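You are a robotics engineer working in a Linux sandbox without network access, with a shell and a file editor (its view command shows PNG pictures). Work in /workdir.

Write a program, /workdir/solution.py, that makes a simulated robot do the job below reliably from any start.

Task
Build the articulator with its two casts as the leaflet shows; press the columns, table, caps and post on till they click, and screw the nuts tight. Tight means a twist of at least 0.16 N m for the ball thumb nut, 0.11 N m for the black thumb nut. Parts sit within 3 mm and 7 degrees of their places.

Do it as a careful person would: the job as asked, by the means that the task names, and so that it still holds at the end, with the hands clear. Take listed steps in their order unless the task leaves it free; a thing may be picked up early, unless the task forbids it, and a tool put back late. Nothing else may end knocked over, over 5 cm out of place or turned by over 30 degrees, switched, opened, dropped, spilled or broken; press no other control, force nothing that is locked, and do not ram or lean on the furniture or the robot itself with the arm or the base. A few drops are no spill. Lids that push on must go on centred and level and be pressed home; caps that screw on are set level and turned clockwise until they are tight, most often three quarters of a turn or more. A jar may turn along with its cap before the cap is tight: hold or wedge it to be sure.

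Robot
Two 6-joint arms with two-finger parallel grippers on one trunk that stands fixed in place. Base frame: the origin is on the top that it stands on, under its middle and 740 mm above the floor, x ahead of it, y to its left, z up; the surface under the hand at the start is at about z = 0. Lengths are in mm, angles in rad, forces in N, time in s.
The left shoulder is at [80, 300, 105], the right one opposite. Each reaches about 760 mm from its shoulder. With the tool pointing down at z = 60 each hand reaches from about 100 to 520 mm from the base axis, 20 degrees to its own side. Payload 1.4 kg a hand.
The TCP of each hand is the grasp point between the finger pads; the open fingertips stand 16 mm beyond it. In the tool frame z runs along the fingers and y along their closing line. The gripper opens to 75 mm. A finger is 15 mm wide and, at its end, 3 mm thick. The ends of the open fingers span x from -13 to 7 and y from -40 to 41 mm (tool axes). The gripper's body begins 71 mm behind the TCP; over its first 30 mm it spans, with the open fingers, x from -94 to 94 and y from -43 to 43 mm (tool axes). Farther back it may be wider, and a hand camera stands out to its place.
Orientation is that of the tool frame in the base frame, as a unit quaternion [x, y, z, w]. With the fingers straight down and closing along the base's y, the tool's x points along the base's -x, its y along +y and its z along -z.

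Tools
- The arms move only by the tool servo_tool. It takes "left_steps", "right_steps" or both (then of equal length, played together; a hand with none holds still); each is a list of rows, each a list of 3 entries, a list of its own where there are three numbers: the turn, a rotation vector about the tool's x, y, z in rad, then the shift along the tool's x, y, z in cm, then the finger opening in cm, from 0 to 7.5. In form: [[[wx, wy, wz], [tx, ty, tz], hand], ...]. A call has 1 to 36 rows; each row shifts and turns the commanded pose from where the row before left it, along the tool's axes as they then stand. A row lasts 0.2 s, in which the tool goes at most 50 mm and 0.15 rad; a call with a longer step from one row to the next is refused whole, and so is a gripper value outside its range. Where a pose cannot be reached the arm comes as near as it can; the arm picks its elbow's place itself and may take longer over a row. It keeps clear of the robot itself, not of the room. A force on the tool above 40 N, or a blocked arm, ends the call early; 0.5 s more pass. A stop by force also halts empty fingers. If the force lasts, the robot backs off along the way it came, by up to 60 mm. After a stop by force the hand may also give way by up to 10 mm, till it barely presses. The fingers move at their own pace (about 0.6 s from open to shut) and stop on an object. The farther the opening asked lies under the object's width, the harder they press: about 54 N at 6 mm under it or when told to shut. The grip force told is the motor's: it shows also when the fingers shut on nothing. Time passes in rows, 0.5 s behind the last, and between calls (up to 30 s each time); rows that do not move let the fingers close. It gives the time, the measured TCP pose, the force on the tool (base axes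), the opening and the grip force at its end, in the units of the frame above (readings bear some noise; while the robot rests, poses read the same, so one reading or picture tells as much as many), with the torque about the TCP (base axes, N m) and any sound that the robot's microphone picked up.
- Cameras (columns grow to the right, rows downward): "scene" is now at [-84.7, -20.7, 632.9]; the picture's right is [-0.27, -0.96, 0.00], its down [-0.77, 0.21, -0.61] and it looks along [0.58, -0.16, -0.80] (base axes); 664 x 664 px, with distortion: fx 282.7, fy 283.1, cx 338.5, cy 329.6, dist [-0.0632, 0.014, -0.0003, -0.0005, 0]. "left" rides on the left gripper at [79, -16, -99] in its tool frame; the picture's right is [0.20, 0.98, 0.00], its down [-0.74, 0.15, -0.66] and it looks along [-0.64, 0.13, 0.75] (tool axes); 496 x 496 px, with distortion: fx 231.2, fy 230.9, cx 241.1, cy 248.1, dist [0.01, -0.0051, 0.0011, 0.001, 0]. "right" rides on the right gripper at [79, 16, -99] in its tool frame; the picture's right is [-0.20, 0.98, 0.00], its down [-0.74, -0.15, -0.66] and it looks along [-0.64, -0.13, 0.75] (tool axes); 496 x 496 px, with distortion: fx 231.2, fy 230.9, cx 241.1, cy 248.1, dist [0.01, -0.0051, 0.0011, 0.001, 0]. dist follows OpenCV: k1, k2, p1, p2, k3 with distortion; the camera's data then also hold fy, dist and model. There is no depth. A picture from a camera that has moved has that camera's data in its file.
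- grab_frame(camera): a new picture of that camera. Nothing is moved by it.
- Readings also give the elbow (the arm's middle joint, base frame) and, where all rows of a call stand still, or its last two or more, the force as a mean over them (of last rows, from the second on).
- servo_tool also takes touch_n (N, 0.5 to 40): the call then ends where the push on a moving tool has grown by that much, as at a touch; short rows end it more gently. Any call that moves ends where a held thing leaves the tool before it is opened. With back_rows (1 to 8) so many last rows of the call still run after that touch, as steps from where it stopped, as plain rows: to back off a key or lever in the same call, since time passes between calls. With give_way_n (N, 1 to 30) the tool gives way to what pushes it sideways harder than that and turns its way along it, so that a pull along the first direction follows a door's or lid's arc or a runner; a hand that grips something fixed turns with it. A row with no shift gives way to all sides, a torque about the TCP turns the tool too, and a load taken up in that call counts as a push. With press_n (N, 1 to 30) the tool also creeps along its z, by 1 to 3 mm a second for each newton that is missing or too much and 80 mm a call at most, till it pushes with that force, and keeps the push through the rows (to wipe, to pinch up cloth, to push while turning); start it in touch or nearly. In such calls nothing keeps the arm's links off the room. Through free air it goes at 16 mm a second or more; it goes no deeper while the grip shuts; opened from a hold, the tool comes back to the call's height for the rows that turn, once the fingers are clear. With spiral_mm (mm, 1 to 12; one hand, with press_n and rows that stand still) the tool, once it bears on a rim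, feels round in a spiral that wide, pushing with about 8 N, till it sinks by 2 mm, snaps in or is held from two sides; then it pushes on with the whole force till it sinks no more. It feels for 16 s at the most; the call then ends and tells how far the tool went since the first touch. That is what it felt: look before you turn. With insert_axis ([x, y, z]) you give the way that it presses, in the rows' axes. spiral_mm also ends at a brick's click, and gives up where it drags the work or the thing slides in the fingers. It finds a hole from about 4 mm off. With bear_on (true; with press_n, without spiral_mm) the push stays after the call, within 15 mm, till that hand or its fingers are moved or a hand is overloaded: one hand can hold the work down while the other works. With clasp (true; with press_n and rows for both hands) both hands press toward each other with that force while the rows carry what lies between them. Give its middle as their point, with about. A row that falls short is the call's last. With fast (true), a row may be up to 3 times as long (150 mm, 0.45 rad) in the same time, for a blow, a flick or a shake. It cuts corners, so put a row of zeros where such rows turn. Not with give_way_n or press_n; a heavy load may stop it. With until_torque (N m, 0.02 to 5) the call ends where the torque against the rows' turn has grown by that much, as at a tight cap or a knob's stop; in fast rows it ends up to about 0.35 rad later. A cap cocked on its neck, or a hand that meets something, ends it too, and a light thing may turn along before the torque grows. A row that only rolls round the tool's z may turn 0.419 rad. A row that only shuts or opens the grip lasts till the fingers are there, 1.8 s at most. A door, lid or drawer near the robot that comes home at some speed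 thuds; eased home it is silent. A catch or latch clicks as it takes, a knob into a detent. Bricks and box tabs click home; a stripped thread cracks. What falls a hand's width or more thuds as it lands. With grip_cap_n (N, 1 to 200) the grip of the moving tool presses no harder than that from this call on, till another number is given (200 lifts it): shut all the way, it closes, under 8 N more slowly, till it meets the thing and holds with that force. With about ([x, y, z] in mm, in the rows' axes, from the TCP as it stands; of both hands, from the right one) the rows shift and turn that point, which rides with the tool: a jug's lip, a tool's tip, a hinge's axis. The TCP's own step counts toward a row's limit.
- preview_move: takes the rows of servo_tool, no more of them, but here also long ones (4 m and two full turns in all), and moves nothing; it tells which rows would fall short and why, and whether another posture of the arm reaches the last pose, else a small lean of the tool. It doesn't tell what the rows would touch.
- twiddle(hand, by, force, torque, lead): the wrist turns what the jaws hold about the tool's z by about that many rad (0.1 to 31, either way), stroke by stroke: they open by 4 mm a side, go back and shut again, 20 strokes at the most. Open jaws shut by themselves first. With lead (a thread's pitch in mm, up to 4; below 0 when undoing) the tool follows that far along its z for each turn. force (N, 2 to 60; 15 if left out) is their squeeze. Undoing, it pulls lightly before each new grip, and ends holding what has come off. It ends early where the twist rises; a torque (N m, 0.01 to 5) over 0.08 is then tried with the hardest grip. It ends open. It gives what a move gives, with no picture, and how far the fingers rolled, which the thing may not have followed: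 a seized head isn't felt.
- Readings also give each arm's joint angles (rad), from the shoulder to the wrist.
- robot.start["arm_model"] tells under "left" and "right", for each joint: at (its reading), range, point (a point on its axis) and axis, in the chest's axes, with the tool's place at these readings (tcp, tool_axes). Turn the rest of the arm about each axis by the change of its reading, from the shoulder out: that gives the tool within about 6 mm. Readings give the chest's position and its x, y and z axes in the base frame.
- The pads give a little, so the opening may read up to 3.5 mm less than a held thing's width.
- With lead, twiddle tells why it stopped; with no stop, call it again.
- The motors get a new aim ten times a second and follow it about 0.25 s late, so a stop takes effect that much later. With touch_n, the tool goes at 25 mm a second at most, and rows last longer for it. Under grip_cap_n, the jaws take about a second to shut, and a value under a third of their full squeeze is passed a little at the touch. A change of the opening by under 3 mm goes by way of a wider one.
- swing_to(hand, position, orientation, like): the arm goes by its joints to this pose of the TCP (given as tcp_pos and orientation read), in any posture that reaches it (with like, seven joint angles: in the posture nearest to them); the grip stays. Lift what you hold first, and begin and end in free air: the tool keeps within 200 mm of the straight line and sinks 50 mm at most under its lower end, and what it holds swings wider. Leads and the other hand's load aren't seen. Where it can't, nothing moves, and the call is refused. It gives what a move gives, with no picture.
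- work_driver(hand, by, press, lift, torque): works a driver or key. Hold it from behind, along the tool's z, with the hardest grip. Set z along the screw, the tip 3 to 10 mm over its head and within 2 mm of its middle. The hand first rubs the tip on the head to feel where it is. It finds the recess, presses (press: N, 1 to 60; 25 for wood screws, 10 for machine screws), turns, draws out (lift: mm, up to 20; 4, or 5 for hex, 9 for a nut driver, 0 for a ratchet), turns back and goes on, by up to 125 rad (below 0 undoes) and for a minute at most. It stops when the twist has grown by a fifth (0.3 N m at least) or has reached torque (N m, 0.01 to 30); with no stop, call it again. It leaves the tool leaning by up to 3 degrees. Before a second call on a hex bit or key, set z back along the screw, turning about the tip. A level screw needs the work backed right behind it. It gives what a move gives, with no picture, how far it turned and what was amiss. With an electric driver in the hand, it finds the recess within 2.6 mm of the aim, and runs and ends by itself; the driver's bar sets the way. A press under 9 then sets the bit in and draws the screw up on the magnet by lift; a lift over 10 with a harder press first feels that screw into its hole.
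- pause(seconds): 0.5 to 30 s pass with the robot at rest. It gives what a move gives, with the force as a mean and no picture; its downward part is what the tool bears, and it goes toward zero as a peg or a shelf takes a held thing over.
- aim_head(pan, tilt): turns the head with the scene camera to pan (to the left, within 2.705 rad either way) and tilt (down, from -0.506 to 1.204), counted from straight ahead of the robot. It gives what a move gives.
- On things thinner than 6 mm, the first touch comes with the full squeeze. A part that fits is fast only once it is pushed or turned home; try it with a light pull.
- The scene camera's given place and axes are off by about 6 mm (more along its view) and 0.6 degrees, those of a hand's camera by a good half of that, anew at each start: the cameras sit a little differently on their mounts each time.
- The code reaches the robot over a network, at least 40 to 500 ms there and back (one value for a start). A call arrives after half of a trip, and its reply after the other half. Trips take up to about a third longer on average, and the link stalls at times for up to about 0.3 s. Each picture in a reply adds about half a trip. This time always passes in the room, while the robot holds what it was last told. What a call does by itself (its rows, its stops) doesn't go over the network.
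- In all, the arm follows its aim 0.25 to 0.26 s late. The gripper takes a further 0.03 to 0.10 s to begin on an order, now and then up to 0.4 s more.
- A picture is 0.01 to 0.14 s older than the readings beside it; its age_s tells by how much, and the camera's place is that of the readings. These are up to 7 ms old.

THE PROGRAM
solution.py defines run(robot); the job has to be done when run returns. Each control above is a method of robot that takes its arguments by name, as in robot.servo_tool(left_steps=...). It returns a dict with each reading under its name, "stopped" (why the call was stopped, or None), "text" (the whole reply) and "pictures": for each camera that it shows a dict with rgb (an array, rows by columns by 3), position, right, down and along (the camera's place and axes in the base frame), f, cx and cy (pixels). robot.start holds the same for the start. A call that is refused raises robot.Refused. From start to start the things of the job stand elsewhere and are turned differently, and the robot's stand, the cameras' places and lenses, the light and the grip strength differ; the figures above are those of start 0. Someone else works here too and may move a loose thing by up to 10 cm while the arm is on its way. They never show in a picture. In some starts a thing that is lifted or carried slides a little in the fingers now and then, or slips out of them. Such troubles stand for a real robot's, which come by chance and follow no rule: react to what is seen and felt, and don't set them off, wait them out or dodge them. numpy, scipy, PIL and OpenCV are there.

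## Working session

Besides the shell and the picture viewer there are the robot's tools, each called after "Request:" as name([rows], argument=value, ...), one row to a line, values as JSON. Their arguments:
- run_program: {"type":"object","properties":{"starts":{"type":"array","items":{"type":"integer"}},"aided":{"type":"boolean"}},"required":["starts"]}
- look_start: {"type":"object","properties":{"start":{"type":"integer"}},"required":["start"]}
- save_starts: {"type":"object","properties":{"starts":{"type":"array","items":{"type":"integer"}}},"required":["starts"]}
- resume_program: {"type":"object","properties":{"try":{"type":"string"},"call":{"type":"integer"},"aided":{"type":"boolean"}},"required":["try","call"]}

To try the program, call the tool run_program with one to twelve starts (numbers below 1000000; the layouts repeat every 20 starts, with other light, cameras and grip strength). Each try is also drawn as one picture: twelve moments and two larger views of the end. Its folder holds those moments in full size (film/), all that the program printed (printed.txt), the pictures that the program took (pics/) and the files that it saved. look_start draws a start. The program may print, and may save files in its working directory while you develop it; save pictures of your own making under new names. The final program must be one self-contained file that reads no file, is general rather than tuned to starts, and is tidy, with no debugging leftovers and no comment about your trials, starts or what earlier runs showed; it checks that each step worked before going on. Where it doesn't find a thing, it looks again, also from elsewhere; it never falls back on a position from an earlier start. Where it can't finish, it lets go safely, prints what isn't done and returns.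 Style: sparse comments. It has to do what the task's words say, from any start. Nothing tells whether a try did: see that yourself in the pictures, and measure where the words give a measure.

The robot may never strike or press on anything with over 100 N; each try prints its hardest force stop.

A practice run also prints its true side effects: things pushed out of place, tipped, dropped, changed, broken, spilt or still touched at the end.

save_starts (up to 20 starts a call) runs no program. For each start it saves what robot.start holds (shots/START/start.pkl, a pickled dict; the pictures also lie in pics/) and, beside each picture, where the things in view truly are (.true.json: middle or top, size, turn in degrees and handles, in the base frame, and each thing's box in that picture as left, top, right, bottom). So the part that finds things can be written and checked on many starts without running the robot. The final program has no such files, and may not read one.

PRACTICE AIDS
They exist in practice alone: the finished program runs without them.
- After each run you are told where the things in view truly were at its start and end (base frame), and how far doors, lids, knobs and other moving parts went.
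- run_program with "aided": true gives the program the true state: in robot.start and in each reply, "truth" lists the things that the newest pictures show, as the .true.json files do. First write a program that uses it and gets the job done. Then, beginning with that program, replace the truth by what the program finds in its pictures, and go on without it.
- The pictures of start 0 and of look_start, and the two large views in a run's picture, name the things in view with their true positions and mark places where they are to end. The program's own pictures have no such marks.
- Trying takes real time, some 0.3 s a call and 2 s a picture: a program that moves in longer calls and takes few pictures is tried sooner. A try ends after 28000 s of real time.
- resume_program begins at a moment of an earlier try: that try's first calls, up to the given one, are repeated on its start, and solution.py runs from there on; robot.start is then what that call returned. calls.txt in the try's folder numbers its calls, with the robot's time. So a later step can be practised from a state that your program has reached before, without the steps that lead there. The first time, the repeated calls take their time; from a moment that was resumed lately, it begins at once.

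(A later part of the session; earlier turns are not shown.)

Request:
run_program(starts=[84,85,86,87,88,89,90,91,92,93,94,95])

```text
start 84: the program ran to its end; ended at 899 s after 497 calls; force stops 0; side effects: none; picture: runs/022_start84/film.png
truly, at the start (base frame, mm): cross bar middle [230.0, 55.0, 13.0], turned -90.0 degrees; green mounting plate middle [225.0, -200.0, 16.0], turned -90.0 degrees; yellow lower cast middle [230.0, -297.0, 28.0], turned -90.0 degrees; pink wax bite middle [327.0, 60.0, 14.0], turned -90.0 degrees; orange mounting plate middle [320.0, -240.0, 22.0], turned -90.0 degrees; upper frame middle [372.0, -360.0, 21.0], turned -90.0 degrees; yellow lock pin middle [415.0, -170.0, 37.0], turned -90.0 degrees; yellow lock pin middle [415.0, -210.0, 37.0], turned -90.0 degrees; incisal pin middle [417.0, -250.0, 73.0], turned -84.0 degrees; red column middle [420.0, 155.0, 51.0], turned -90.0 degrees; blue column middle [420.0, 220.0, 51.0], turned -90.0 degrees; ball thumb nut middle [360.0, 155.0, 24.0], turned -90.0 degrees; ball thumb nut middle [360.0, 220.0, 24.0], turned -90.0 degrees; incisal table middle [300.0, 155.0, 14.0], turned -90.0 degrees; black thumb nut middle [405.0, -50.0, 15.0], turned -90.0 degrees; teal condyle cap middle [240.0, 160.0, 14.0], turned -90.0 degrees
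truly, at the end (base frame, mm): cross bar middle [310.0, -84.0, 99.0], turned -90.0 degrees; green mounting plate middle [250.0, -85.0, 34.0], turned -90.0 degrees; yellow lower cast middle [250.0, -85.0, 55.0], turned -91.0 degrees; pink wax bite middle [251.0, -85.0, 77.0], turned -91.0 degrees; blue upper cast middle [251.0, -85.0, 102.0], turned -92.0 degrees; orange mounting plate middle [251.0, -85.0, 132.0], turned -93.0 degrees; upper frame middle [252.0, -85.0, 140.0], turned -90.0 degrees; yellow lock pin middle [311.0, -56.0, 124.0], turned -23.0 degrees; yellow lock pin middle [310.0, -112.0, 124.0], turned -43.0 degrees; incisal pin middle [192.0, -85.0, 103.0], turned -51.0 degrees; red column middle [310.0, -30.0, 69.0], turned -80.0 degrees; blue column middle [310.0, -140.0, 69.0], turned -125.0 degrees; ball thumb nut middle [310.0, -30.0, 120.0], turned -132.0 degrees; ball thumb nut middle [310.0, -140.0, 120.0], turned -153.0 degrees; incisal table middle [192.0, -85.0, 32.0], turned -133.0 degrees; black thumb nut middle [245.0, -85.0, 144.0], turned -142.0 degrees
the left ball nut slipped out of the left hand
this is the black nut
The articulator is built.

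start 85: the program ran to its end; ended at 997 s after 488 calls; force stops 0; side effects: none; picture: runs/022_start85/film.png
truly, at the start (base frame, mm): cross bar middle [230.0, 55.0, 13.0], turned -90.0 degrees; green mounting plate middle [225.0, -200.0, 16.0], turned -90.0 degrees; yellow lower cast middle [230.0, -297.0, 28.0], turned -90.0 degrees; pink wax bite middle [327.0, 60.0, 14.0], turned -90.0 degrees; blue upper cast middle [230.0, -394.0, 32.0], turned -90.0 degrees; orange mounting plate middle [320.0, -240.0, 22.0], turned -90.0 degrees; upper frame middle [371.0, -360.0, 21.0], turned -90.0 degrees; yellow lock pin middle [415.0, -170.0, 37.0], turned -90.0 degrees; yellow lock pin middle [415.0, -210.0, 37.0], turned -90.0 degrees; incisal pin middle [415.0, -250.0, 73.0], turned -90.0 degrees; red column middle [420.0, 155.0, 51.0], turned -90.0 degrees; blue column middle [420.0, 220.0, 51.0], turned -90.0 degrees; ball thumb nut middle [360.0, 155.0, 24.0], turned -90.0 degrees; ball thumb nut middle [360.0, 220.0, 24.0], turned -90.0 degrees; incisal table middle [300.0, 155.0, 14.0], turned -90.0 degrees; black thumb nut middle [405.0, -50.0, 15.0], turned -90.0 degrees
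truly, at the end (base frame, mm): cross bar middle [310.0, -84.0, 99.0], turned -90.0 degrees; green mounting plate middle [250.0, -85.0, 34.0], turned -90.0 degrees; yellow lower cast middle [249.0, -85.0, 55.0], turned -91.0 degrees; pink wax bite middle [250.0, -85.0, 77.0], turned -91.0 degrees; blue upper cast middle [249.0, -85.0, 102.0], turned -92.0 degrees; orange mounting plate middle [250.0, -85.0, 132.0], turned -92.0 degrees; upper frame middle [252.0, -85.0, 139.0], turned -90.0 degrees; yellow lock pin middle [311.0, -56.0, 124.0], turned -38.0 degrees; yellow lock pin middle [311.0, -112.0, 124.0], turned -45.0 degrees; incisal pin middle [192.0, -85.0, 103.0], turned -21.0 degrees; red column middle [310.0, -30.0, 69.0], turned -71.0 degrees; blue column middle [310.0, -140.0, 69.0], turned -135.0 degrees; ball thumb nut middle [310.0, -30.0, 120.0], turned -159.0 degrees; ball thumb nut middle [310.0, -140.0, 120.0], turned -161.0 degrees; incisal table middle [192.0, -85.0, 32.0], turned -99.0 degrees; black thumb nut middle [244.0, -85.0, 144.0], turned -158.0 degrees
The articulator is built.

start 86: the program ran to its end; ended at 992 s after 479 calls; force stops 0; side effects: none; picture: runs/022_start86/film.png
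truly, at the start (base frame, mm): cross bar middle [230.0, 55.0, 13.0], turned -90.0 degrees; green mounting plate middle [225.0, -200.0, 16.0], turned -90.0 degrees; yellow lower cast middle [230.0, -297.0, 28.0], turned -90.0 degrees; pink wax bite middle [327.0, 60.0, 14.0], turned -90.0 degrees; blue upper cast middle [230.0, -394.0, 32.0], turned -90.0 degrees; orange mounting plate middle [320.0, -240.0, 22.0], turned -90.0 degrees; upper frame middle [372.0, -360.0, 21.0], turned -90.0 degrees; yellow lock pin middle [415.0, -170.0, 37.0], turned -90.0 degrees; yellow lock pin middle [415.0, -210.0, 37.0], turned -90.0 degrees; incisal pin middle [417.0, -250.0, 73.0], turned -85.0 degrees; red column middle [420.0, 155.0, 51.0], turned -90.0 degrees; blue column middle [420.0, 220.0, 51.0], turned -90.0 degrees; ball thumb nut middle [360.0, 155.0, 24.0], turned -90.0 degrees; ball thumb nut middle [360.0, 220.0, 24.0], turned -90.0 degrees; incisal table middle [300.0, 155.0, 14.0], turned -90.0 degrees; black thumb nut middle [405.0, -50.0, 15.0], turned -90.0 degrees
truly, at the end (base frame, mm): cross bar middle [311.0, -85.0, 99.0], turned -90.0 degrees; green mounting plate middle [251.0, -85.0, 34.0], turned -91.0 degrees; yellow lower cast middle [251.0, -85.0, 55.0], turned -91.0 degrees; pink wax bite middle [251.0, -85.0, 77.0], turned -91.0 degrees; blue upper cast middle [250.0, -85.0, 102.0], turned -92.0 degrees; orange mounting plate middle [250.0, -85.0, 132.0], turned -91.0 degrees; upper frame middle [252.0, -84.0, 139.0], turned -91.0 degrees; yellow lock pin middle [311.0, -56.0, 124.0], turned -41.0 degrees; yellow lock pin middle [310.0, -112.0, 124.0], turned -46.0 degrees; incisal pin middle [192.0, -84.0, 103.0], turned -10.0 degrees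; red column middle [311.0, -30.0, 69.0], turned -150.0 degrees; blue column middle [310.0, -140.0, 69.0], turned -141.0 degrees; ball thumb nut middle [311.0, -30.0, 120.0], turned -128.0 degrees; ball thumb nut middle [310.0, -140.0, 120.0], turned -143.0 degrees; incisal table middle [192.0, -85.0, 32.0], turned 174.0 degrees; black thumb nut middle [244.0, -85.0, 144.0], turned -152.0 degrees
the green plate is not where it was
The articulator is built.

start 87: the program ran to its end; ended at 961 s after 507 calls; force stops 0; side effects: none; picture: runs/022_start87/film.png
truly, at the start (base frame, mm): cross bar middle [230.0, 55.0, 13.0], turned -90.0 degrees; green mounting plate middle [225.0, -200.0, 16.0], turned -90.0 degrees; yellow lower cast middle [230.0, -297.0, 28.0], turned -90.0 degrees; pink wax bite middle [327.0, 60.0, 14.0], turned -90.0 degrees; blue upper cast middle [230.0, -394.0, 32.0], turned -90.0 degrees; orange mounting plate middle [320.0, -240.0, 22.0], turned -90.0 degrees; upper frame middle [372.0, -360.0, 21.0], turned -90.0 degrees; yellow lock pin middle [415.0, -170.0, 37.0], turned -90.0 degrees; yellow lock pin middle [415.0, -210.0, 37.0], turned -90.0 degrees; incisal pin middle [417.0, -249.0, 73.0], turned -83.0 degrees; red column middle [420.0, 155.0, 51.0], turned -90.0 degrees; blue column middle [420.0, 220.0, 51.0], turned -90.0 degrees; ball thumb nut middle [360.0, 155.0, 24.0], turned -90.0 degrees; ball thumb nut middle [360.0, 220.0, 24.0], turned -90.0 degrees; incisal table middle [300.0, 155.0, 14.0], turned -90.0 degrees; black thumb nut middle [405.0, -50.0, 15.0], turned -90.0 degrees
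truly, at the end (base frame, mm): cross bar middle [311.0, -84.0, 99.0], turned -90.0 degrees; green mounting plate middle [250.0, -85.0, 34.0], turned -91.0 degrees; yellow lower cast middle [250.0, -85.0, 55.0], turned -91.0 degrees; pink wax bite middle [250.0, -85.0, 77.0], turned -92.0 degrees; blue upper cast middle [249.0, -85.0, 102.0], turned -94.0 degrees; orange mounting plate middle [250.0, -84.0, 132.0], turned -94.0 degrees; upper frame middle [252.0, -84.0, 139.0], turned -90.0 degrees; yellow lock pin middle [311.0, -56.0, 124.0], turned -29.0 degrees; yellow lock pin middle [311.0, -112.0, 124.0], turned -41.0 degrees; incisal pin middle [193.0, -84.0, 103.0], turned -33.0 degrees; red column middle [310.0, -30.0, 69.0], turned -84.0 degrees; blue column middle [310.0, -140.0, 69.0], turned -144.0 degrees; ball thumb nut middle [310.0, -140.0, 120.0], turned -128.0 degrees; ball thumb nut middle [310.0, -30.0, 120.0], turned -172.0 degrees; incisal table middle [192.0, -85.0, 32.0], turned -111.0 degrees; black thumb nut middle [244.0, -84.0, 144.0], turned -156.0 degrees
the upper frame does not sit right
the upper frame or its place has moved
The articulator is built.

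start 88: the program ran to its end; ended at 879 s after 473 calls; force stops 0; side effects: none; picture: runs/022_start88/film.png
truly, at the start (base frame, mm): cross bar middle [230.0, 55.0, 13.0], turned -90.0 degrees; green mounting plate middle [225.0, -200.0, 16.0], turned -90.0 degrees; yellow lower cast middle [230.0, -297.0, 28.0], turned -90.0 degrees; pink wax bite middle [327.0, 60.0, 14.0], turned -90.0 degrees; blue upper cast middle [230.0, -394.0, 32.0], turned -90.0 degrees; orange mounting plate middle [320.0, -240.0, 22.0], turned -90.0 degrees; upper frame middle [372.0, -360.0, 21.0], turned -90.0 degrees; yellow lock pin middle [415.0, -170.0, 37.0], turned -90.0 degrees; yellow lock pin middle [415.0, -210.0, 37.0], turned -90.0 degrees; incisal pin middle [416.0, -248.0, 73.0], turned -90.0 degrees; red column middle [420.0, 155.0, 51.0], turned -90.0 degrees; blue column middle [420.0, 220.0, 51.0], turned -90.0 degrees; ball thumb nut middle [360.0, 155.0, 24.0], turned -90.0 degrees; ball thumb nut middle [360.0, 220.0, 24.0], turned -90.0 degrees; incisal table middle [300.0, 155.0, 14.0], turned -90.0 degrees; black thumb nut middle [405.0, -50.0, 15.0], turned -90.0 degrees
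truly, at the end (base frame, mm): cross bar middle [310.0, -85.0, 99.0], turned -90.0 degrees; green mounting plate middle [250.0, -86.0, 34.0], turned -91.0 degrees; yellow lower cast middle [250.0, -85.0, 55.0], turned -92.0 degrees; pink wax bite middle [250.0, -85.0, 77.0], turned -93.0 degrees; blue upper cast middle [249.0, -85.0, 102.0], turned -93.0 degrees; orange mounting plate middle [250.0, -85.0, 132.0], turned -94.0 degrees; upper frame middle [252.0, -85.0, 139.0], turned -90.0 degrees; yellow lock pin middle [310.0, -57.0, 124.0], turned -30.0 degrees; yellow lock pin middle [311.0, -113.0, 124.0], turned -18.0 degrees; incisal pin middle [192.0, -85.0, 103.0], turned -44.0 degrees; red column middle [311.0, -31.0, 69.0], turned -68.0 degrees; blue column middle [310.0, -141.0, 69.0], turned -140.0 degrees; ball thumb nut middle [310.0, -141.0, 120.0], turned -145.0 degrees; ball thumb nut middle [311.0, -31.0, 120.0], turned -166.0 degrees; incisal table middle [192.0, -85.0, 32.0], turned -102.0 degrees; black thumb nut middle [244.0, -84.0, 144.0], turned -169.0 degrees
The articulator is built.

start 89: the program ran to its end; ended at 887 s after 487 calls; force stops 0; side effects: none; picture: runs/022_start89/film.png
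truly, at the start (base frame, mm): cross bar middle [230.0, 55.0, 13.0], turned -90.0 degrees; green mounting plate middle [225.0, -200.0, 16.0], turned -90.0 degrees; yellow lower cast middle [230.0, -297.0, 28.0], turned -90.0 degrees; pink wax bite middle [327.0, 60.0, 14.0], turned -90.0 degrees; blue upper cast middle [230.0, -394.0, 32.0], turned -90.0 degrees; orange mounting plate middle [320.0, -240.0, 22.0], turned -90.0 degrees; upper frame middle [372.0, -360.0, 21.0], turned -90.0 degrees; yellow lock pin middle [415.0, -170.0, 37.0], turned -90.0 degrees; yellow lock pin middle [415.0, -210.0, 37.0], turned -90.0 degrees; incisal pin middle [417.0, -248.0, 73.0], turned -86.0 degrees; red column middle [420.0, 155.0, 51.0], turned -90.0 degrees; blue column middle [420.0, 220.0, 51.0], turned -90.0 degrees; ball thumb nut middle [360.0, 155.0, 24.0], turned -90.0 degrees; ball thumb nut middle [360.0, 220.0, 24.0], turned -90.0 degrees; incisal table middle [300.0, 155.0, 14.0], turned -90.0 degrees; black thumb nut middle [405.0, -50.0, 15.0], turned -90.0 degrees
truly, at the end (base frame, mm): cross bar middle [310.0, -84.0, 99.0], turned -90.0 degrees; green mounting plate middle [250.0, -85.0, 34.0], turned -91.0 degrees; yellow lower cast middle [250.0, -85.0, 55.0], turned -92.0 degrees; pink wax bite middle [251.0, -85.0, 77.0], turned -92.0 degrees; blue upper cast middle [251.0, -85.0, 102.0], turned -94.0 degrees; orange mounting plate middle [251.0, -84.0, 132.0], turned -95.0 degrees; upper frame middle [252.0, -85.0, 139.0], turned -90.0 degrees; yellow lock pin middle [311.0, -56.0, 124.0], turned -43.0 degrees; yellow lock pin middle [311.0, -112.0, 124.0], turned -40.0 degrees; incisal pin middle [193.0, -85.0, 103.0], turned -42.0 degrees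; red column middle [310.0, -30.0, 69.0], turned -82.0 degrees; blue column middle [310.0, -140.0, 69.0], turned -129.0 degrees; ball thumb nut middle [310.0, -30.0, 120.0], turned -139.0 degrees; ball thumb nut middle [310.0, -140.0, 120.0], turned -149.0 degrees; incisal table middle [192.0, -85.0, 32.0], turned -123.0 degrees; black thumb nut middle [245.0, -84.0, 144.0], turned -157.0 degrees
The articulator is built.

start 90: the program ran to its end; ended at 1200 s after 593 calls; force stops 0; side effects: none; picture: runs/022_start90/film.png
truly, at the start (base frame, mm): cross bar middle [230.0, 55.0, 13.0], turned -90.0 degrees; green mounting plate middle [225.0, -200.0, 16.0], turned -90.0 degrees; yellow lower cast middle [230.0, -297.0, 28.0], turned -90.0 degrees; pink wax bite middle [327.0, 60.0, 14.0], turned -90.0 degrees; orange mounting plate middle [320.0, -240.0, 22.0], turned -90.0 degrees; upper frame middle [371.0, -360.0, 21.0], turned -90.0 degrees; yellow lock pin middle [415.0, -170.0, 37.0], turned -90.0 degrees; yellow lock pin middle [415.0, -210.0, 37.0], turned -90.0 degrees; incisal pin middle [415.0, -248.0, 73.0], turned -90.0 degrees; red column middle [420.0, 155.0, 51.0], turned -90.0 degrees; blue column middle [420.0, 220.0, 51.0], turned -90.0 degrees; ball thumb nut middle [360.0, 155.0, 24.0], turned -90.0 degrees; ball thumb nut middle [360.0, 220.0, 24.0], turned -90.0 degrees; incisal table middle [300.0, 155.0, 14.0], turned -90.0 degrees; black thumb nut middle [405.0, -50.0, 15.0], turned -90.0 degrees; teal condyle cap middle [240.0, 160.0, 14.0], turned -90.0 degrees
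truly, at the end (base frame, mm): cross bar middle [310.0, -84.0, 99.0], turned -90.0 degrees; green mounting plate middle [250.0, -85.0, 34.0], turned -91.0 degrees; yellow lower cast middle [250.0, -85.0, 55.0], turned -91.0 degrees; pink wax bite middle [250.0, -85.0, 77.0], turned -91.0 degrees; blue upper cast middle [249.0, -86.0, 102.0], turned -91.0 degrees; orange mounting plate middle [249.0, -85.0, 132.0], turned -91.0 degrees; upper frame middle [252.0, -85.0, 139.0], turned -89.0 degrees; yellow lock pin middle [310.0, -56.0, 124.0], turned -22.0 degrees; yellow lock pin middle [311.0, -112.0, 124.0], turned -35.0 degrees; incisal pin middle [192.0, -86.0, 103.0], turned -44.0 degrees; red column middle [310.0, -30.0, 69.0], turned -80.0 degrees; blue column middle [310.0, -140.0, 69.0], turned -145.0 degrees; ball thumb nut middle [310.0, -140.0, 120.0], turned -155.0 degrees; ball thumb nut middle [310.0, -30.0, 120.0], turned -160.0 degrees; incisal table middle [192.0, -85.0, 32.0], turned -151.0 degrees; black thumb nut middle [243.0, -85.0, 144.0], turned -147.0 degrees
the red cap is not where it was
the red cap is not where it was
the red cap is not where it was
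the red cap is not where it was
the red cap is not where it was
the red cap is not where it was
no way to take the red cap
no way to take the red cap
no way to take the red cap
no way to take the red cap
no way to take the red cap
no way to take the red cap
no way to take the red cap
the red cap is not where it was
giving up on the red cap
Not done: red cap

start 91: the program ran to its end; ended at 1028 s after 485 calls; force stops 0; side effects: none; picture: runs/022_start91/film.png
truly, at the start (base frame, mm): cross bar middle [230.0, 55.0, 13.0], turned -90.0 degrees; green mounting plate middle [225.0, -200.0, 16.0], turned -90.0 degrees; yellow lower cast middle [230.0, -297.0, 28.0], turned -90.0 degrees; pink wax bite middle [327.0, 60.0, 14.0], turned -90.0 degrees; orange mounting plate middle [320.0, -240.0, 22.0], turned -90.0 degrees; upper frame middle [372.0, -360.0, 21.0], turned -90.0 degrees; yellow lock pin middle [415.0, -170.0, 37.0], turned -90.0 degrees; yellow lock pin middle [415.0, -210.0, 37.0], turned -90.0 degrees; incisal pin middle [416.0, -248.0, 73.0], turned -89.0 degrees; red column middle [420.0, 155.0, 51.0], turned -90.0 degrees; blue column middle [420.0, 220.0, 51.0], turned -90.0 degrees; ball thumb nut middle [360.0, 155.0, 24.0], turned -90.0 degrees; ball thumb nut middle [360.0, 220.0, 24.0], turned -90.0 degrees; incisal table middle [300.0, 155.0, 14.0], turned -90.0 degrees; black thumb nut middle [405.0, -50.0, 15.0], turned -90.0 degrees; teal condyle cap middle [240.0, 160.0, 14.0], turned -90.0 degrees
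truly, at the end (base frame, mm): cross bar middle [310.0, -85.0, 99.0], turned -90.0 degrees; green mounting plate middle [250.0, -85.0, 34.0], turned -91.0 degrees; yellow lower cast middle [249.0, -85.0, 55.0], turned -91.0 degrees; pink wax bite middle [250.0, -85.0, 77.0], turned -92.0 degrees; blue upper cast middle [249.0, -85.0, 102.0], turned -92.0 degrees; orange mounting plate middle [250.0, -85.0, 132.0], turned -92.0 degrees; upper frame middle [252.0, -85.0, 139.0], turned -90.0 degrees; yellow lock pin middle [311.0, -56.0, 124.0], turned -50.0 degrees; yellow lock pin middle [311.0, -112.0, 124.0], turned -41.0 degrees; incisal pin middle [192.0, -85.0, 103.0], turned -39.0 degrees; red column middle [310.0, -30.0, 69.0], turned -67.0 degrees; blue column middle [310.0, -140.0, 69.0], turned -135.0 degrees; ball thumb nut middle [310.0, -30.0, 120.0], turned -142.0 degrees; ball thumb nut middle [310.0, -140.0, 120.0], turned -165.0 degrees; incisal table middle [192.0, -85.0, 32.0], turned -145.0 degrees; black thumb nut middle [244.0, -85.0, 144.0], turned -166.0 degrees
The articulator is built.

start 92: the program ran to its end; ended at 934 s after 480 calls; force stops 0; side effects: none; picture: runs/022_start92/film.png
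truly, at the start (base frame, mm): cross bar middle [230.0, 55.0, 13.0], turned -90.0 degrees; green mounting plate middle [225.0, -200.0, 16.0], turned -90.0 degrees; yellow lower cast middle [230.0, -297.0, 28.0], turned -90.0 degrees; pink wax bite middle [327.0, 60.0, 14.0], turned -90.0 degrees; blue upper cast middle [230.0, -394.0, 32.0], turned -90.0 degrees; orange mounting plate middle [320.0, -240.0, 22.0], turned -90.0 degrees; upper frame middle [372.0, -360.0, 21.0], turned -90.0 degrees; yellow lock pin middle [415.0, -170.0, 37.0], turned -90.0 degrees; yellow lock pin middle [415.0, -210.0, 37.0], turned -90.0 degrees; incisal pin middle [417.0, -251.0, 73.0], turned -73.0 degrees; red column middle [420.0, 155.0, 51.0], turned -90.0 degrees; blue column middle [420.0, 220.0, 51.0], turned -90.0 degrees; ball thumb nut middle [360.0, 155.0, 24.0], turned -90.0 degrees; ball thumb nut middle [360.0, 220.0, 24.0], turned -90.0 degrees; incisal table middle [300.0, 155.0, 14.0], turned -90.0 degrees; black thumb nut middle [405.0, -50.0, 15.0], turned -90.0 degrees
truly, at the end (base frame, mm): cross bar middle [310.0, -84.0, 99.0], turned -90.0 degrees; green mounting plate middle [251.0, -85.0, 34.0], turned -91.0 degrees; yellow lower cast middle [251.0, -86.0, 55.0], turned -91.0 degrees; pink wax bite middle [252.0, -85.0, 77.0], turned -92.0 degrees; blue upper cast middle [251.0, -85.0, 102.0], turned -93.0 degrees; orange mounting plate middle [251.0, -85.0, 132.0], turned -92.0 degrees; upper frame middle [252.0, -85.0, 139.0], turned -90.0 degrees; yellow lock pin middle [311.0, -56.0, 124.0], turned -48.0 degrees; yellow lock pin middle [311.0, -112.0, 124.0], turned -37.0 degrees; incisal pin middle [193.0, -86.0, 103.0], turned -4.0 degrees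; red column middle [310.0, -30.0, 69.0], turned -71.0 degrees; blue column middle [310.0, -140.0, 69.0], turned -138.0 degrees; ball thumb nut middle [310.0, -140.0, 120.0], turned -155.0 degrees; ball thumb nut middle [310.0, -30.0, 120.0], turned -150.0 degrees; incisal table middle [192.0, -85.0, 32.0], turned -142.0 degrees; black thumb nut middle [245.0, -85.0, 144.0], turned -146.0 degrees
The articulator is built.

start 93: the program ran to its end; ended at 883 s after 471 calls; force stops 0; side effects: none; picture: runs/022_start93/film.png
truly, at the start (base frame, mm): cross bar middle [230.0, 55.0, 13.0], turned -90.0 degrees; green mounting plate middle [225.0, -200.0, 16.0], turned -90.0 degrees; yellow lower cast middle [230.0, -297.0, 28.0], turned -90.0 degrees; pink wax bite middle [327.0, 60.0, 14.0], turned -90.0 degrees; blue upper cast middle [230.0, -394.0, 32.0], turned -90.0 degrees; orange mounting plate middle [320.0, -240.0, 22.0], turned -90.0 degrees; upper frame middle [372.0, -360.0, 21.0], turned -90.0 degrees; yellow lock pin middle [415.0, -170.0, 37.0], turned -90.0 degrees; yellow lock pin middle [415.0, -210.0, 37.0], turned -90.0 degrees; incisal pin middle [417.0, -251.0, 73.0], turned -74.0 degrees; red column middle [420.0, 155.0, 51.0], turned -90.0 degrees; blue column middle [420.0, 220.0, 51.0], turned -90.0 degrees; ball thumb nut middle [360.0, 155.0, 24.0], turned -90.0 degrees; ball thumb nut middle [360.0, 220.0, 24.0], turned -90.0 degrees; incisal table middle [300.0, 155.0, 14.0], turned -90.0 degrees; black thumb nut middle [405.0, -50.0, 15.0], turned -90.0 degrees
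truly, at the end (base frame, mm): cross bar middle [311.0, -85.0, 99.0], turned -90.0 degrees; green mounting plate middle [251.0, -86.0, 34.0], turned -90.0 degrees; yellow lower cast middle [251.0, -86.0, 55.0], turned -90.0 degrees; pink wax bite middle [251.0, -86.0, 77.0], turned -90.0 degrees; blue upper cast middle [251.0, -87.0, 102.0], turned -90.0 degrees; orange mounting plate middle [251.0, -87.0, 132.0], turned -89.0 degrees; upper frame middle [253.0, -86.0, 139.0], turned -90.0 degrees; yellow lock pin middle [310.0, -57.0, 124.0], turned -33.0 degrees; yellow lock pin middle [311.0, -113.0, 124.0], turned -42.0 degrees; incisal pin middle [193.0, -87.0, 103.0], turned -27.0 degrees; red column middle [311.0, -31.0, 69.0], turned -74.0 degrees; blue column middle [311.0, -141.0, 69.0], turned -145.0 degrees; ball thumb nut middle [311.0, -141.0, 120.0], turned -129.0 degrees; ball thumb nut middle [311.0, -31.0, 120.0], turned -143.0 degrees; incisal table middle [193.0, -86.0, 32.0], turned -110.0 degrees; black thumb nut middle [245.0, -87.0, 144.0], turned -156.0 degrees
this is the black nut
The articulator is built.

start 94: the program ran to its end; ended at 1066 s after 469 calls; force stops 0; side effects: none; picture: runs/022_start94/film.png
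truly, at the start (base frame, mm): cross bar middle [230.0, 55.0, 13.0], turned -90.0 degrees; green mounting plate middle [225.0, -200.0, 16.0], turned -90.0 degrees; yellow lower cast middle [230.0, -297.0, 28.0], turned -90.0 degrees; pink wax bite middle [327.0, 60.0, 14.0], turned -90.0 degrees; orange mounting plate middle [320.0, -240.0, 22.0], turned -90.0 degrees; upper frame middle [372.0, -360.0, 21.0], turned -90.0 degrees; yellow lock pin middle [415.0, -170.0, 37.0], turned -90.0 degrees; yellow lock pin middle [415.0, -210.0, 37.0], turned -90.0 degrees; incisal pin middle [416.0, -248.0, 73.0], turned -88.0 degrees; red column middle [420.0, 155.0, 51.0], turned -90.0 degrees; blue column middle [420.0, 220.0, 51.0], turned -90.0 degrees; ball thumb nut middle [360.0, 155.0, 24.0], turned -90.0 degrees; ball thumb nut middle [360.0, 220.0, 24.0], turned -90.0 degrees; incisal table middle [300.0, 155.0, 14.0], turned -90.0 degrees; black thumb nut middle [405.0, -50.0, 15.0], turned -90.0 degrees; teal condyle cap middle [240.0, 160.0, 14.0], turned -90.0 degrees
truly, at the end (base frame, mm): cross bar middle [310.0, -84.0, 99.0], turned -90.0 degrees; green mounting plate middle [250.0, -85.0, 34.0], turned -90.0 degrees; yellow lower cast middle [250.0, -85.0, 55.0], turned -91.0 degrees; pink wax bite middle [251.0, -86.0, 77.0], turned -91.0 degrees; blue upper cast middle [250.0, -85.0, 102.0], turned -93.0 degrees; orange mounting plate middle [250.0, -85.0, 132.0], turned -93.0 degrees; upper frame middle [252.0, -85.0, 139.0], turned -91.0 degrees; yellow lock pin middle [310.0, -57.0, 124.0], turned -59.0 degrees; yellow lock pin middle [310.0, -113.0, 124.0], turned -43.0 degrees; incisal pin middle [193.0, -84.0, 103.0], turned -40.0 degrees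; red column middle [310.0, -30.0, 69.0], turned -83.0 degrees; blue column middle [310.0, -140.0, 69.0], turned -138.0 degrees; ball thumb nut middle [310.0, -140.0, 120.0], turned -144.0 degrees; ball thumb nut middle [310.0, -30.0, 120.0], turned -154.0 degrees; incisal table middle [192.0, -85.0, 32.0], turned -110.0 degrees; black thumb nut middle [244.0, -84.0, 144.0], turned -159.0 degrees
The articulator is built.

start 95: the program ran to its end; ended at 987 s after 472 calls; force stops 0; side effects: none; picture: runs/022_start95/film.png
truly, at the start (base frame, mm): cross bar middle [230.0, 55.0, 13.0], turned -90.0 degrees; green mounting plate middle [225.0, -200.0, 16.0], turned -90.0 degrees; yellow lower cast middle [230.0, -297.0, 28.0], turned -90.0 degrees; pink wax bite middle [327.0, 60.0, 14.0], turned -90.0 degrees; blue upper cast middle [230.0, -394.0, 32.0], turned -90.0 degrees; orange mounting plate middle [320.0, -240.0, 22.0], turned -90.0 degrees; upper frame middle [372.0, -360.0, 21.0], turned -90.0 degrees; yellow lock pin middle [415.0, -170.0, 37.0], turned -90.0 degrees; yellow lock pin middle [415.0, -210.0, 37.0], turned -90.0 degrees; incisal pin middle [416.0, -248.0, 73.0], turned -89.0 degrees; red column middle [420.0, 155.0, 51.0], turned -90.0 degrees; blue column middle [420.0, 220.0, 51.0], turned -90.0 degrees; ball thumb nut middle [360.0, 155.0, 24.0], turned -90.0 degrees; ball thumb nut middle [360.0, 220.0, 24.0], turned -90.0 degrees; incisal table middle [300.0, 155.0, 14.0], turned -90.0 degrees; black thumb nut middle [405.0, -50.0, 15.0], turned -90.0 degrees
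truly, at the end (base frame, mm): cross bar middle [310.0, -84.0, 99.0], turned -90.0 degrees; green mounting plate middle [250.0, -85.0, 34.0], turned -90.0 degrees; yellow lower cast middle [250.0, -86.0, 55.0], turned -91.0 degrees; pink wax bite middle [250.0, -86.0, 77.0], turned -91.0 degrees; blue upper cast middle [250.0, -86.0, 102.0], turned -91.0 degrees; orange mounting plate middle [251.0, -86.0, 132.0], turned -90.0 degrees; upper frame middle [252.0, -85.0, 139.0], turned -90.0 degrees; yellow lock pin middle [311.0, -56.0, 124.0], turned -41.0 degrees; yellow lock pin middle [311.0, -112.0, 124.0], turned -36.0 degrees; incisal pin middle [192.0, -85.0, 103.0], turned -42.0 degrees; red column middle [310.0, -30.0, 69.0], turned -83.0 degrees; blue column middle [310.0, -140.0, 69.0], turned -128.0 degrees; ball thumb nut middle [310.0, -30.0, 120.0], turned -161.0 degrees; ball thumb nut middle [310.0, -140.0, 120.0], turned -157.0 degrees; incisal table middle [192.0, -85.0, 32.0], turned -128.0 degrees; black thumb nut middle [245.0, -86.0, 144.0], turned -148.0 degrees
the lower cast is not where it was
The articulator is built.
```

```bash
cd /workdir && cmp solution.py dev/final_022.py && echo same && ls runs/022_start90 && ls runs/022_start90/pics | wc -l && tail -130 runs/022_start90/calls.txt | cut -c1-170 | head -70
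```

```text
same
calls.txt
film
film.png
pics
printed.txt
solution.py
458
464 851.8 s servo_tool
465 851.9 s grab_frame
466 854.6 s servo_tool
467 854.7 s grab_frame
468 856.8 s servo_tool
469 856.8 s grab_frame
470 863.2 s servo_tool
471 863.3 s grab_frame
472 870.9 s servo_tool
473 878.0 s servo_tool
474 878.1 s grab_frame
475 886.0 s servo_tool
476 888.3 s servo_tool
477 888.4 s grab_frame
478 892.2 s servo_tool
479 892.3 s grab_frame
480 896.2 s servo_tool
481 896.3 s grab_frame
482 899.6 s servo_tool
483 899.6 s grab_frame
484 903.9 s servo_tool
485 913.3 s servo_tool
486 916.9 s servo_tool
487 917.0 s grab_frame
488 926.2 s servo_tool
489 928.2 s servo_tool
490 928.3 s grab_frame
491 931.5 s servo_tool
492 931.6 s grab_frame
493 935.5 s servo_tool
494 935.6 s grab_frame
495 939.1 s servo_tool
496 939.1 s grab_frame
497 943.4 s servo_tool
498 952.4 s servo_tool
499 952.5 s grab_frame
500 962.1 s servo_tool
501 964.4 s servo_tool
502 964.4 s grab_frame
503 968.3 s servo_tool
504 968.4 s grab_frame
505 972.4 s servo_tool
506 972.5 s grab_frame
507 975.9 s servo_tool
508 976.0 s grab_frame
509 980.5 s servo_tool
510 989.2 s servo_tool
511 989.3 s grab_frame
512 997.4 s servo_tool
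513 999.5 s servo_tool
514 999.5 s grab_frame
515 1003.1 s servo_tool
516 1003.2 s grab_frame
517 1007.5 s servo_tool
518 1007.6 s grab_frame
519 1011.0 s servo_tool
520 1011.0 s grab_frame
521 1015.6 s servo_tool
522 1024.6 s servo_tool
523 1024.7 s grab_frame
524 1032.6 s servo_tool
525 1034.6 s servo_tool
526 1034.7 s grab_frame
527 1038.0 s servo_tool
528 1038.1 s grab_frame
529 1042.2 s servo_tool
530 1042.2 s grab_frame
531 1045.5 s servo_tool
532 1045.6 s grab_frame
533 1052.8 s servo_tool
```

View /workdir/runs/022_start90/film.png

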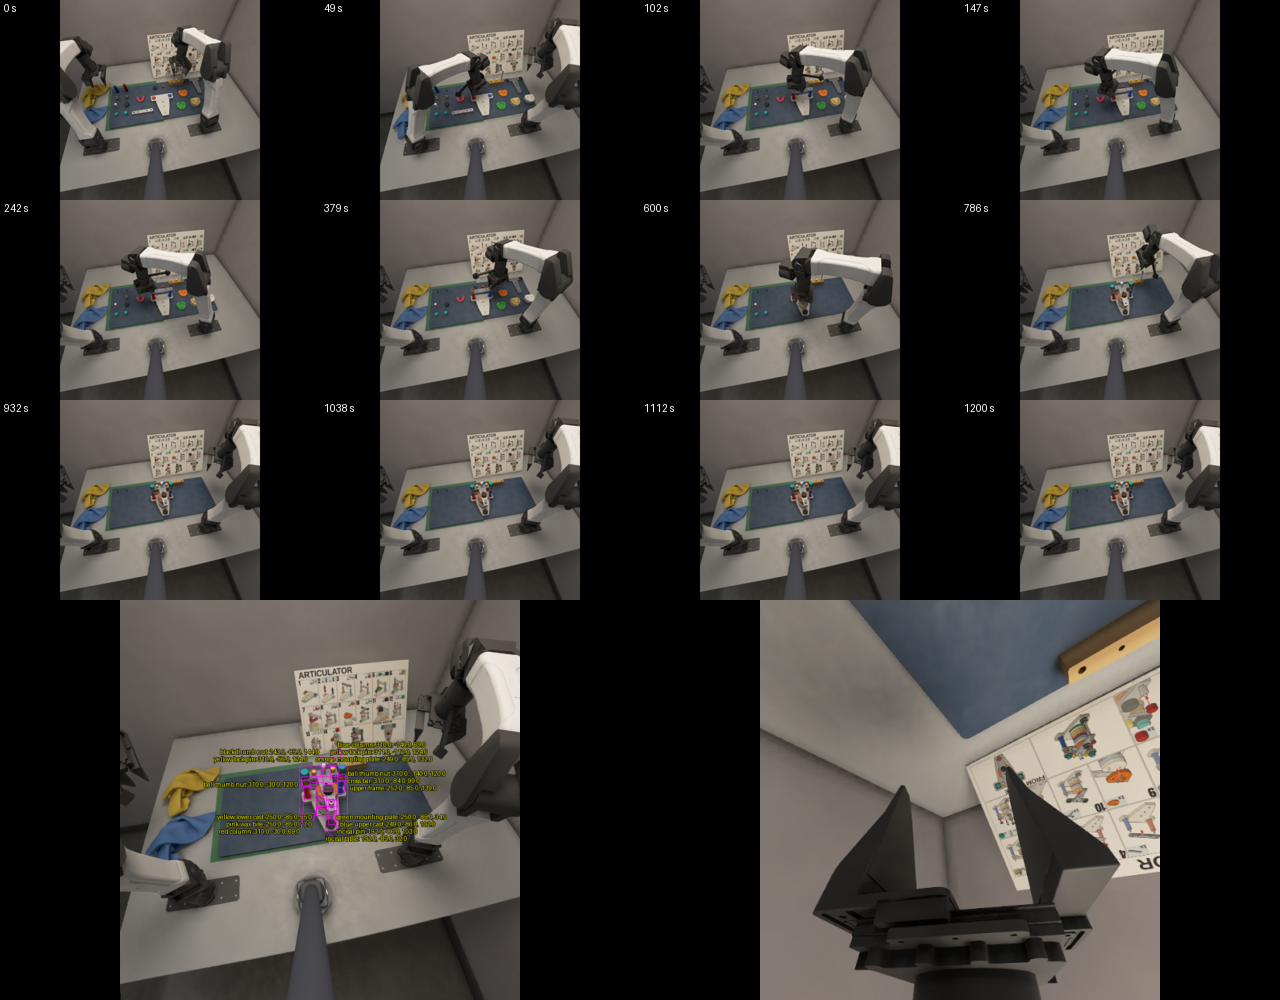

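```bash
cd /workdir && ls runs/022_start90/pics | grep png | tail -75 | tr '\n' ' '; cat dev/sheet.py; sed -n 445,466p runs/022_start90/calls.txt
```

```text
475_right.png 477_right.png 479_right.png 481_right.png 483_right.png 485_right.png 490_right.png 492_right.png 494_right.png 497_right.png 499_right.png 501_right.png 503_right.png 505_right.png 510_right.png 512_right.png 514_right.png 516_right.png 518_right.png 520_right.png 522_right.png 526_left.png 529_right.png 531_scene.png 533_right.png 535_right.png 539_left.png 542_right.png 544_scene.png 546_right.png 548_right.png 551_left.png 554_right.png 556_scene.png 558_right.png 560_right.png 563_left.png 566_right.png 568_scene.png 570_right.png 572_right.png 575_left.png 578_right.png 580_scene.png 582_right.png 584_right.png 586_right.png 588_scene.png 590_right.png 592_right.png 594_right.png 596_scene.png 598_right.png 600_right.png 602_right.png 604_scene.png 606_right.png 608_right.png 610_right.png 612_scene.png 614_right.png 616_right.png 618_right.png 620_scene.png 622_right.png 624_right.png 626_right.png 628_scene.png 630_right.png 632_right.png 634_right.png 636_scene.png 638_right.png 640_right.png 643_left.png import sys,glob
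from PIL import Image, ImageDraw
def sheet(fs,out,cols=4,size=496,rot=True):
    rows=(len(fs)+cols-1)//cols
    W=Image.new('RGB',(cols*size,rows*size))
    for i,f in enumerate(fs):
        im=Image.open(f).convert('RGB')
        if rot and 'scene' not in f: im=im.rotate(180)
        im=im.resize((size,size),Image.LANCZOS); ImageDraw.Draw(im).text((5,5),f.split('/')[-1],fill=(255,255,0))
        W.paste(im,((i%cols)*size,(i//cols)*size))
    W.save(out)
if __name__=='__main__':
    sheet(sys.argv[3:],'/workdir/pics/a.png',int(sys.argv[1]),int(sys.argv[2]))
445 828.5 s servo_tool
446 828.6 s grab_frame
447 831.2 s servo_tool
448 831.2 s grab_frame
449 833.2 s servo_tool
450 833.3 s grab_frame
451 837.8 s servo_tool
452 837.9 s grab_frame
453 839.4 s servo_tool
454 839.5 s grab_frame
455 840.8 s servo_tool
456 841.8 s servo_tool
457 843.6 s servo_tool
458 845.9 s servo_tool
459 846.0 s grab_frame
460 847.6 s servo_tool
461 847.7 s grab_frame
462 849.5 s servo_tool
463 849.6 s grab_frame
464 851.8 s servo_tool
465 851.9 s grab_frame
466 854.6 s servo_tool
```

```bash
cd /workdir && P=runs/022_start90/pics; python3 dev/sheet.py 4 400 $P/475_right.png $P/477_right.png $P/479_right.png $P/481_right.png $P/483_right.png $P/485_right.png $P/490_right.png $P/492_right.png $P/494_right.png $P/497_right.png $P/499_right.png $P/526_left.png; ls $P | grep png | sed -n 140,156p | tr '\n' ' '
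```

```text
436_right.png 438_right.png 440_right.png 443_right.png 445_right.png 447_right.png 452_right.png 454_right.png 456_right.png 459_right.png 462_right.png 464_right.png 469_right.png 471_right.png 473_right.png 475_right.png 477_right.png 
```

View /workdir/pics/a.png

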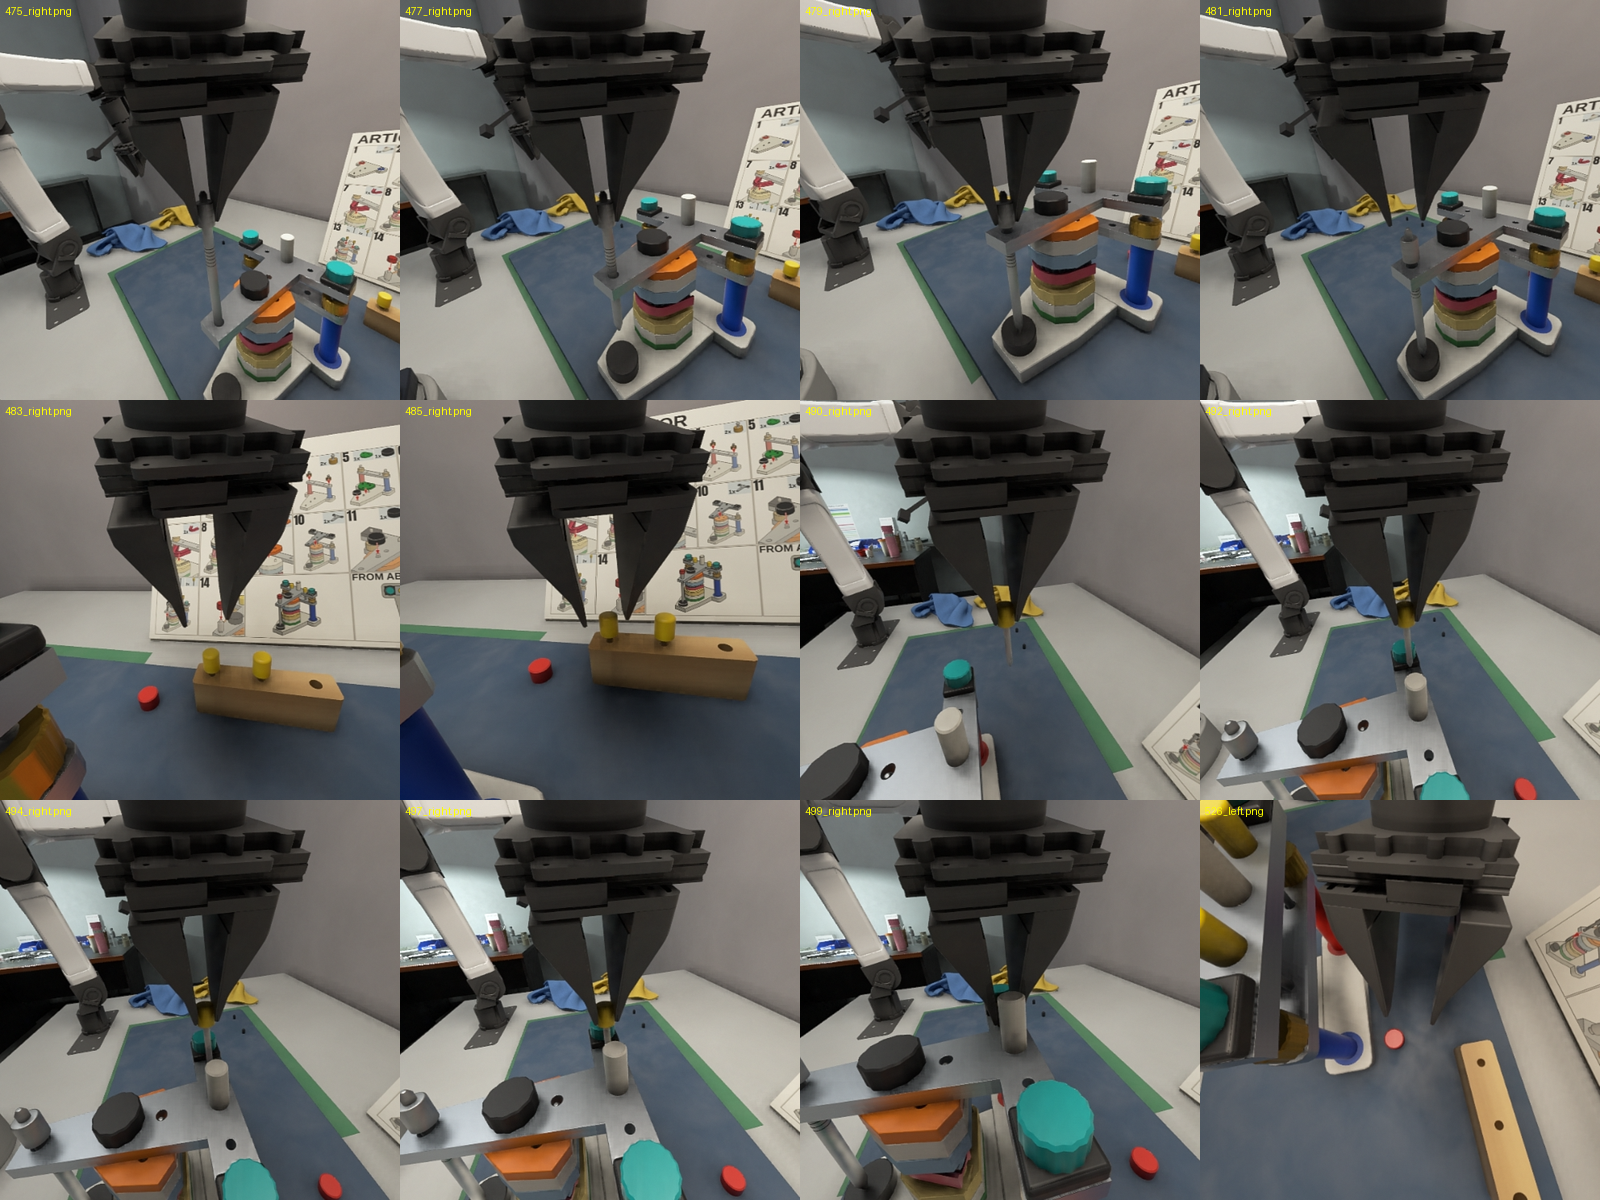

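```bash
cd /workdir && P=runs/022_start90/pics; python3 dev/sheet.py 4 400 $P/522_right.png $P/526_left.png $P/529_right.png $P/531_scene.png $P/533_right.png $P/535_right.png $P/539_left.png $P/542_right.png $P/551_left.png $P/563_left.png $P/582_right.png $P/643_left.png; cat $P/526_left.json | head -c 700
```

```text
{"position": [379.2, -159.0, 191.8], "right": [-0.983, 0.1572, 0.0949], "down": [0.1791, 0.9355, 0.3046], "along": [-0.0409, 0.3165, -0.9477], "f": 231.2, "cx": 241.1, "cy": 248.1, "fy": 230.9, "dist": [0.01, -0.0051, 0.0011, 0.001, 0], "model": "radial", "age_s": 0.046}
```

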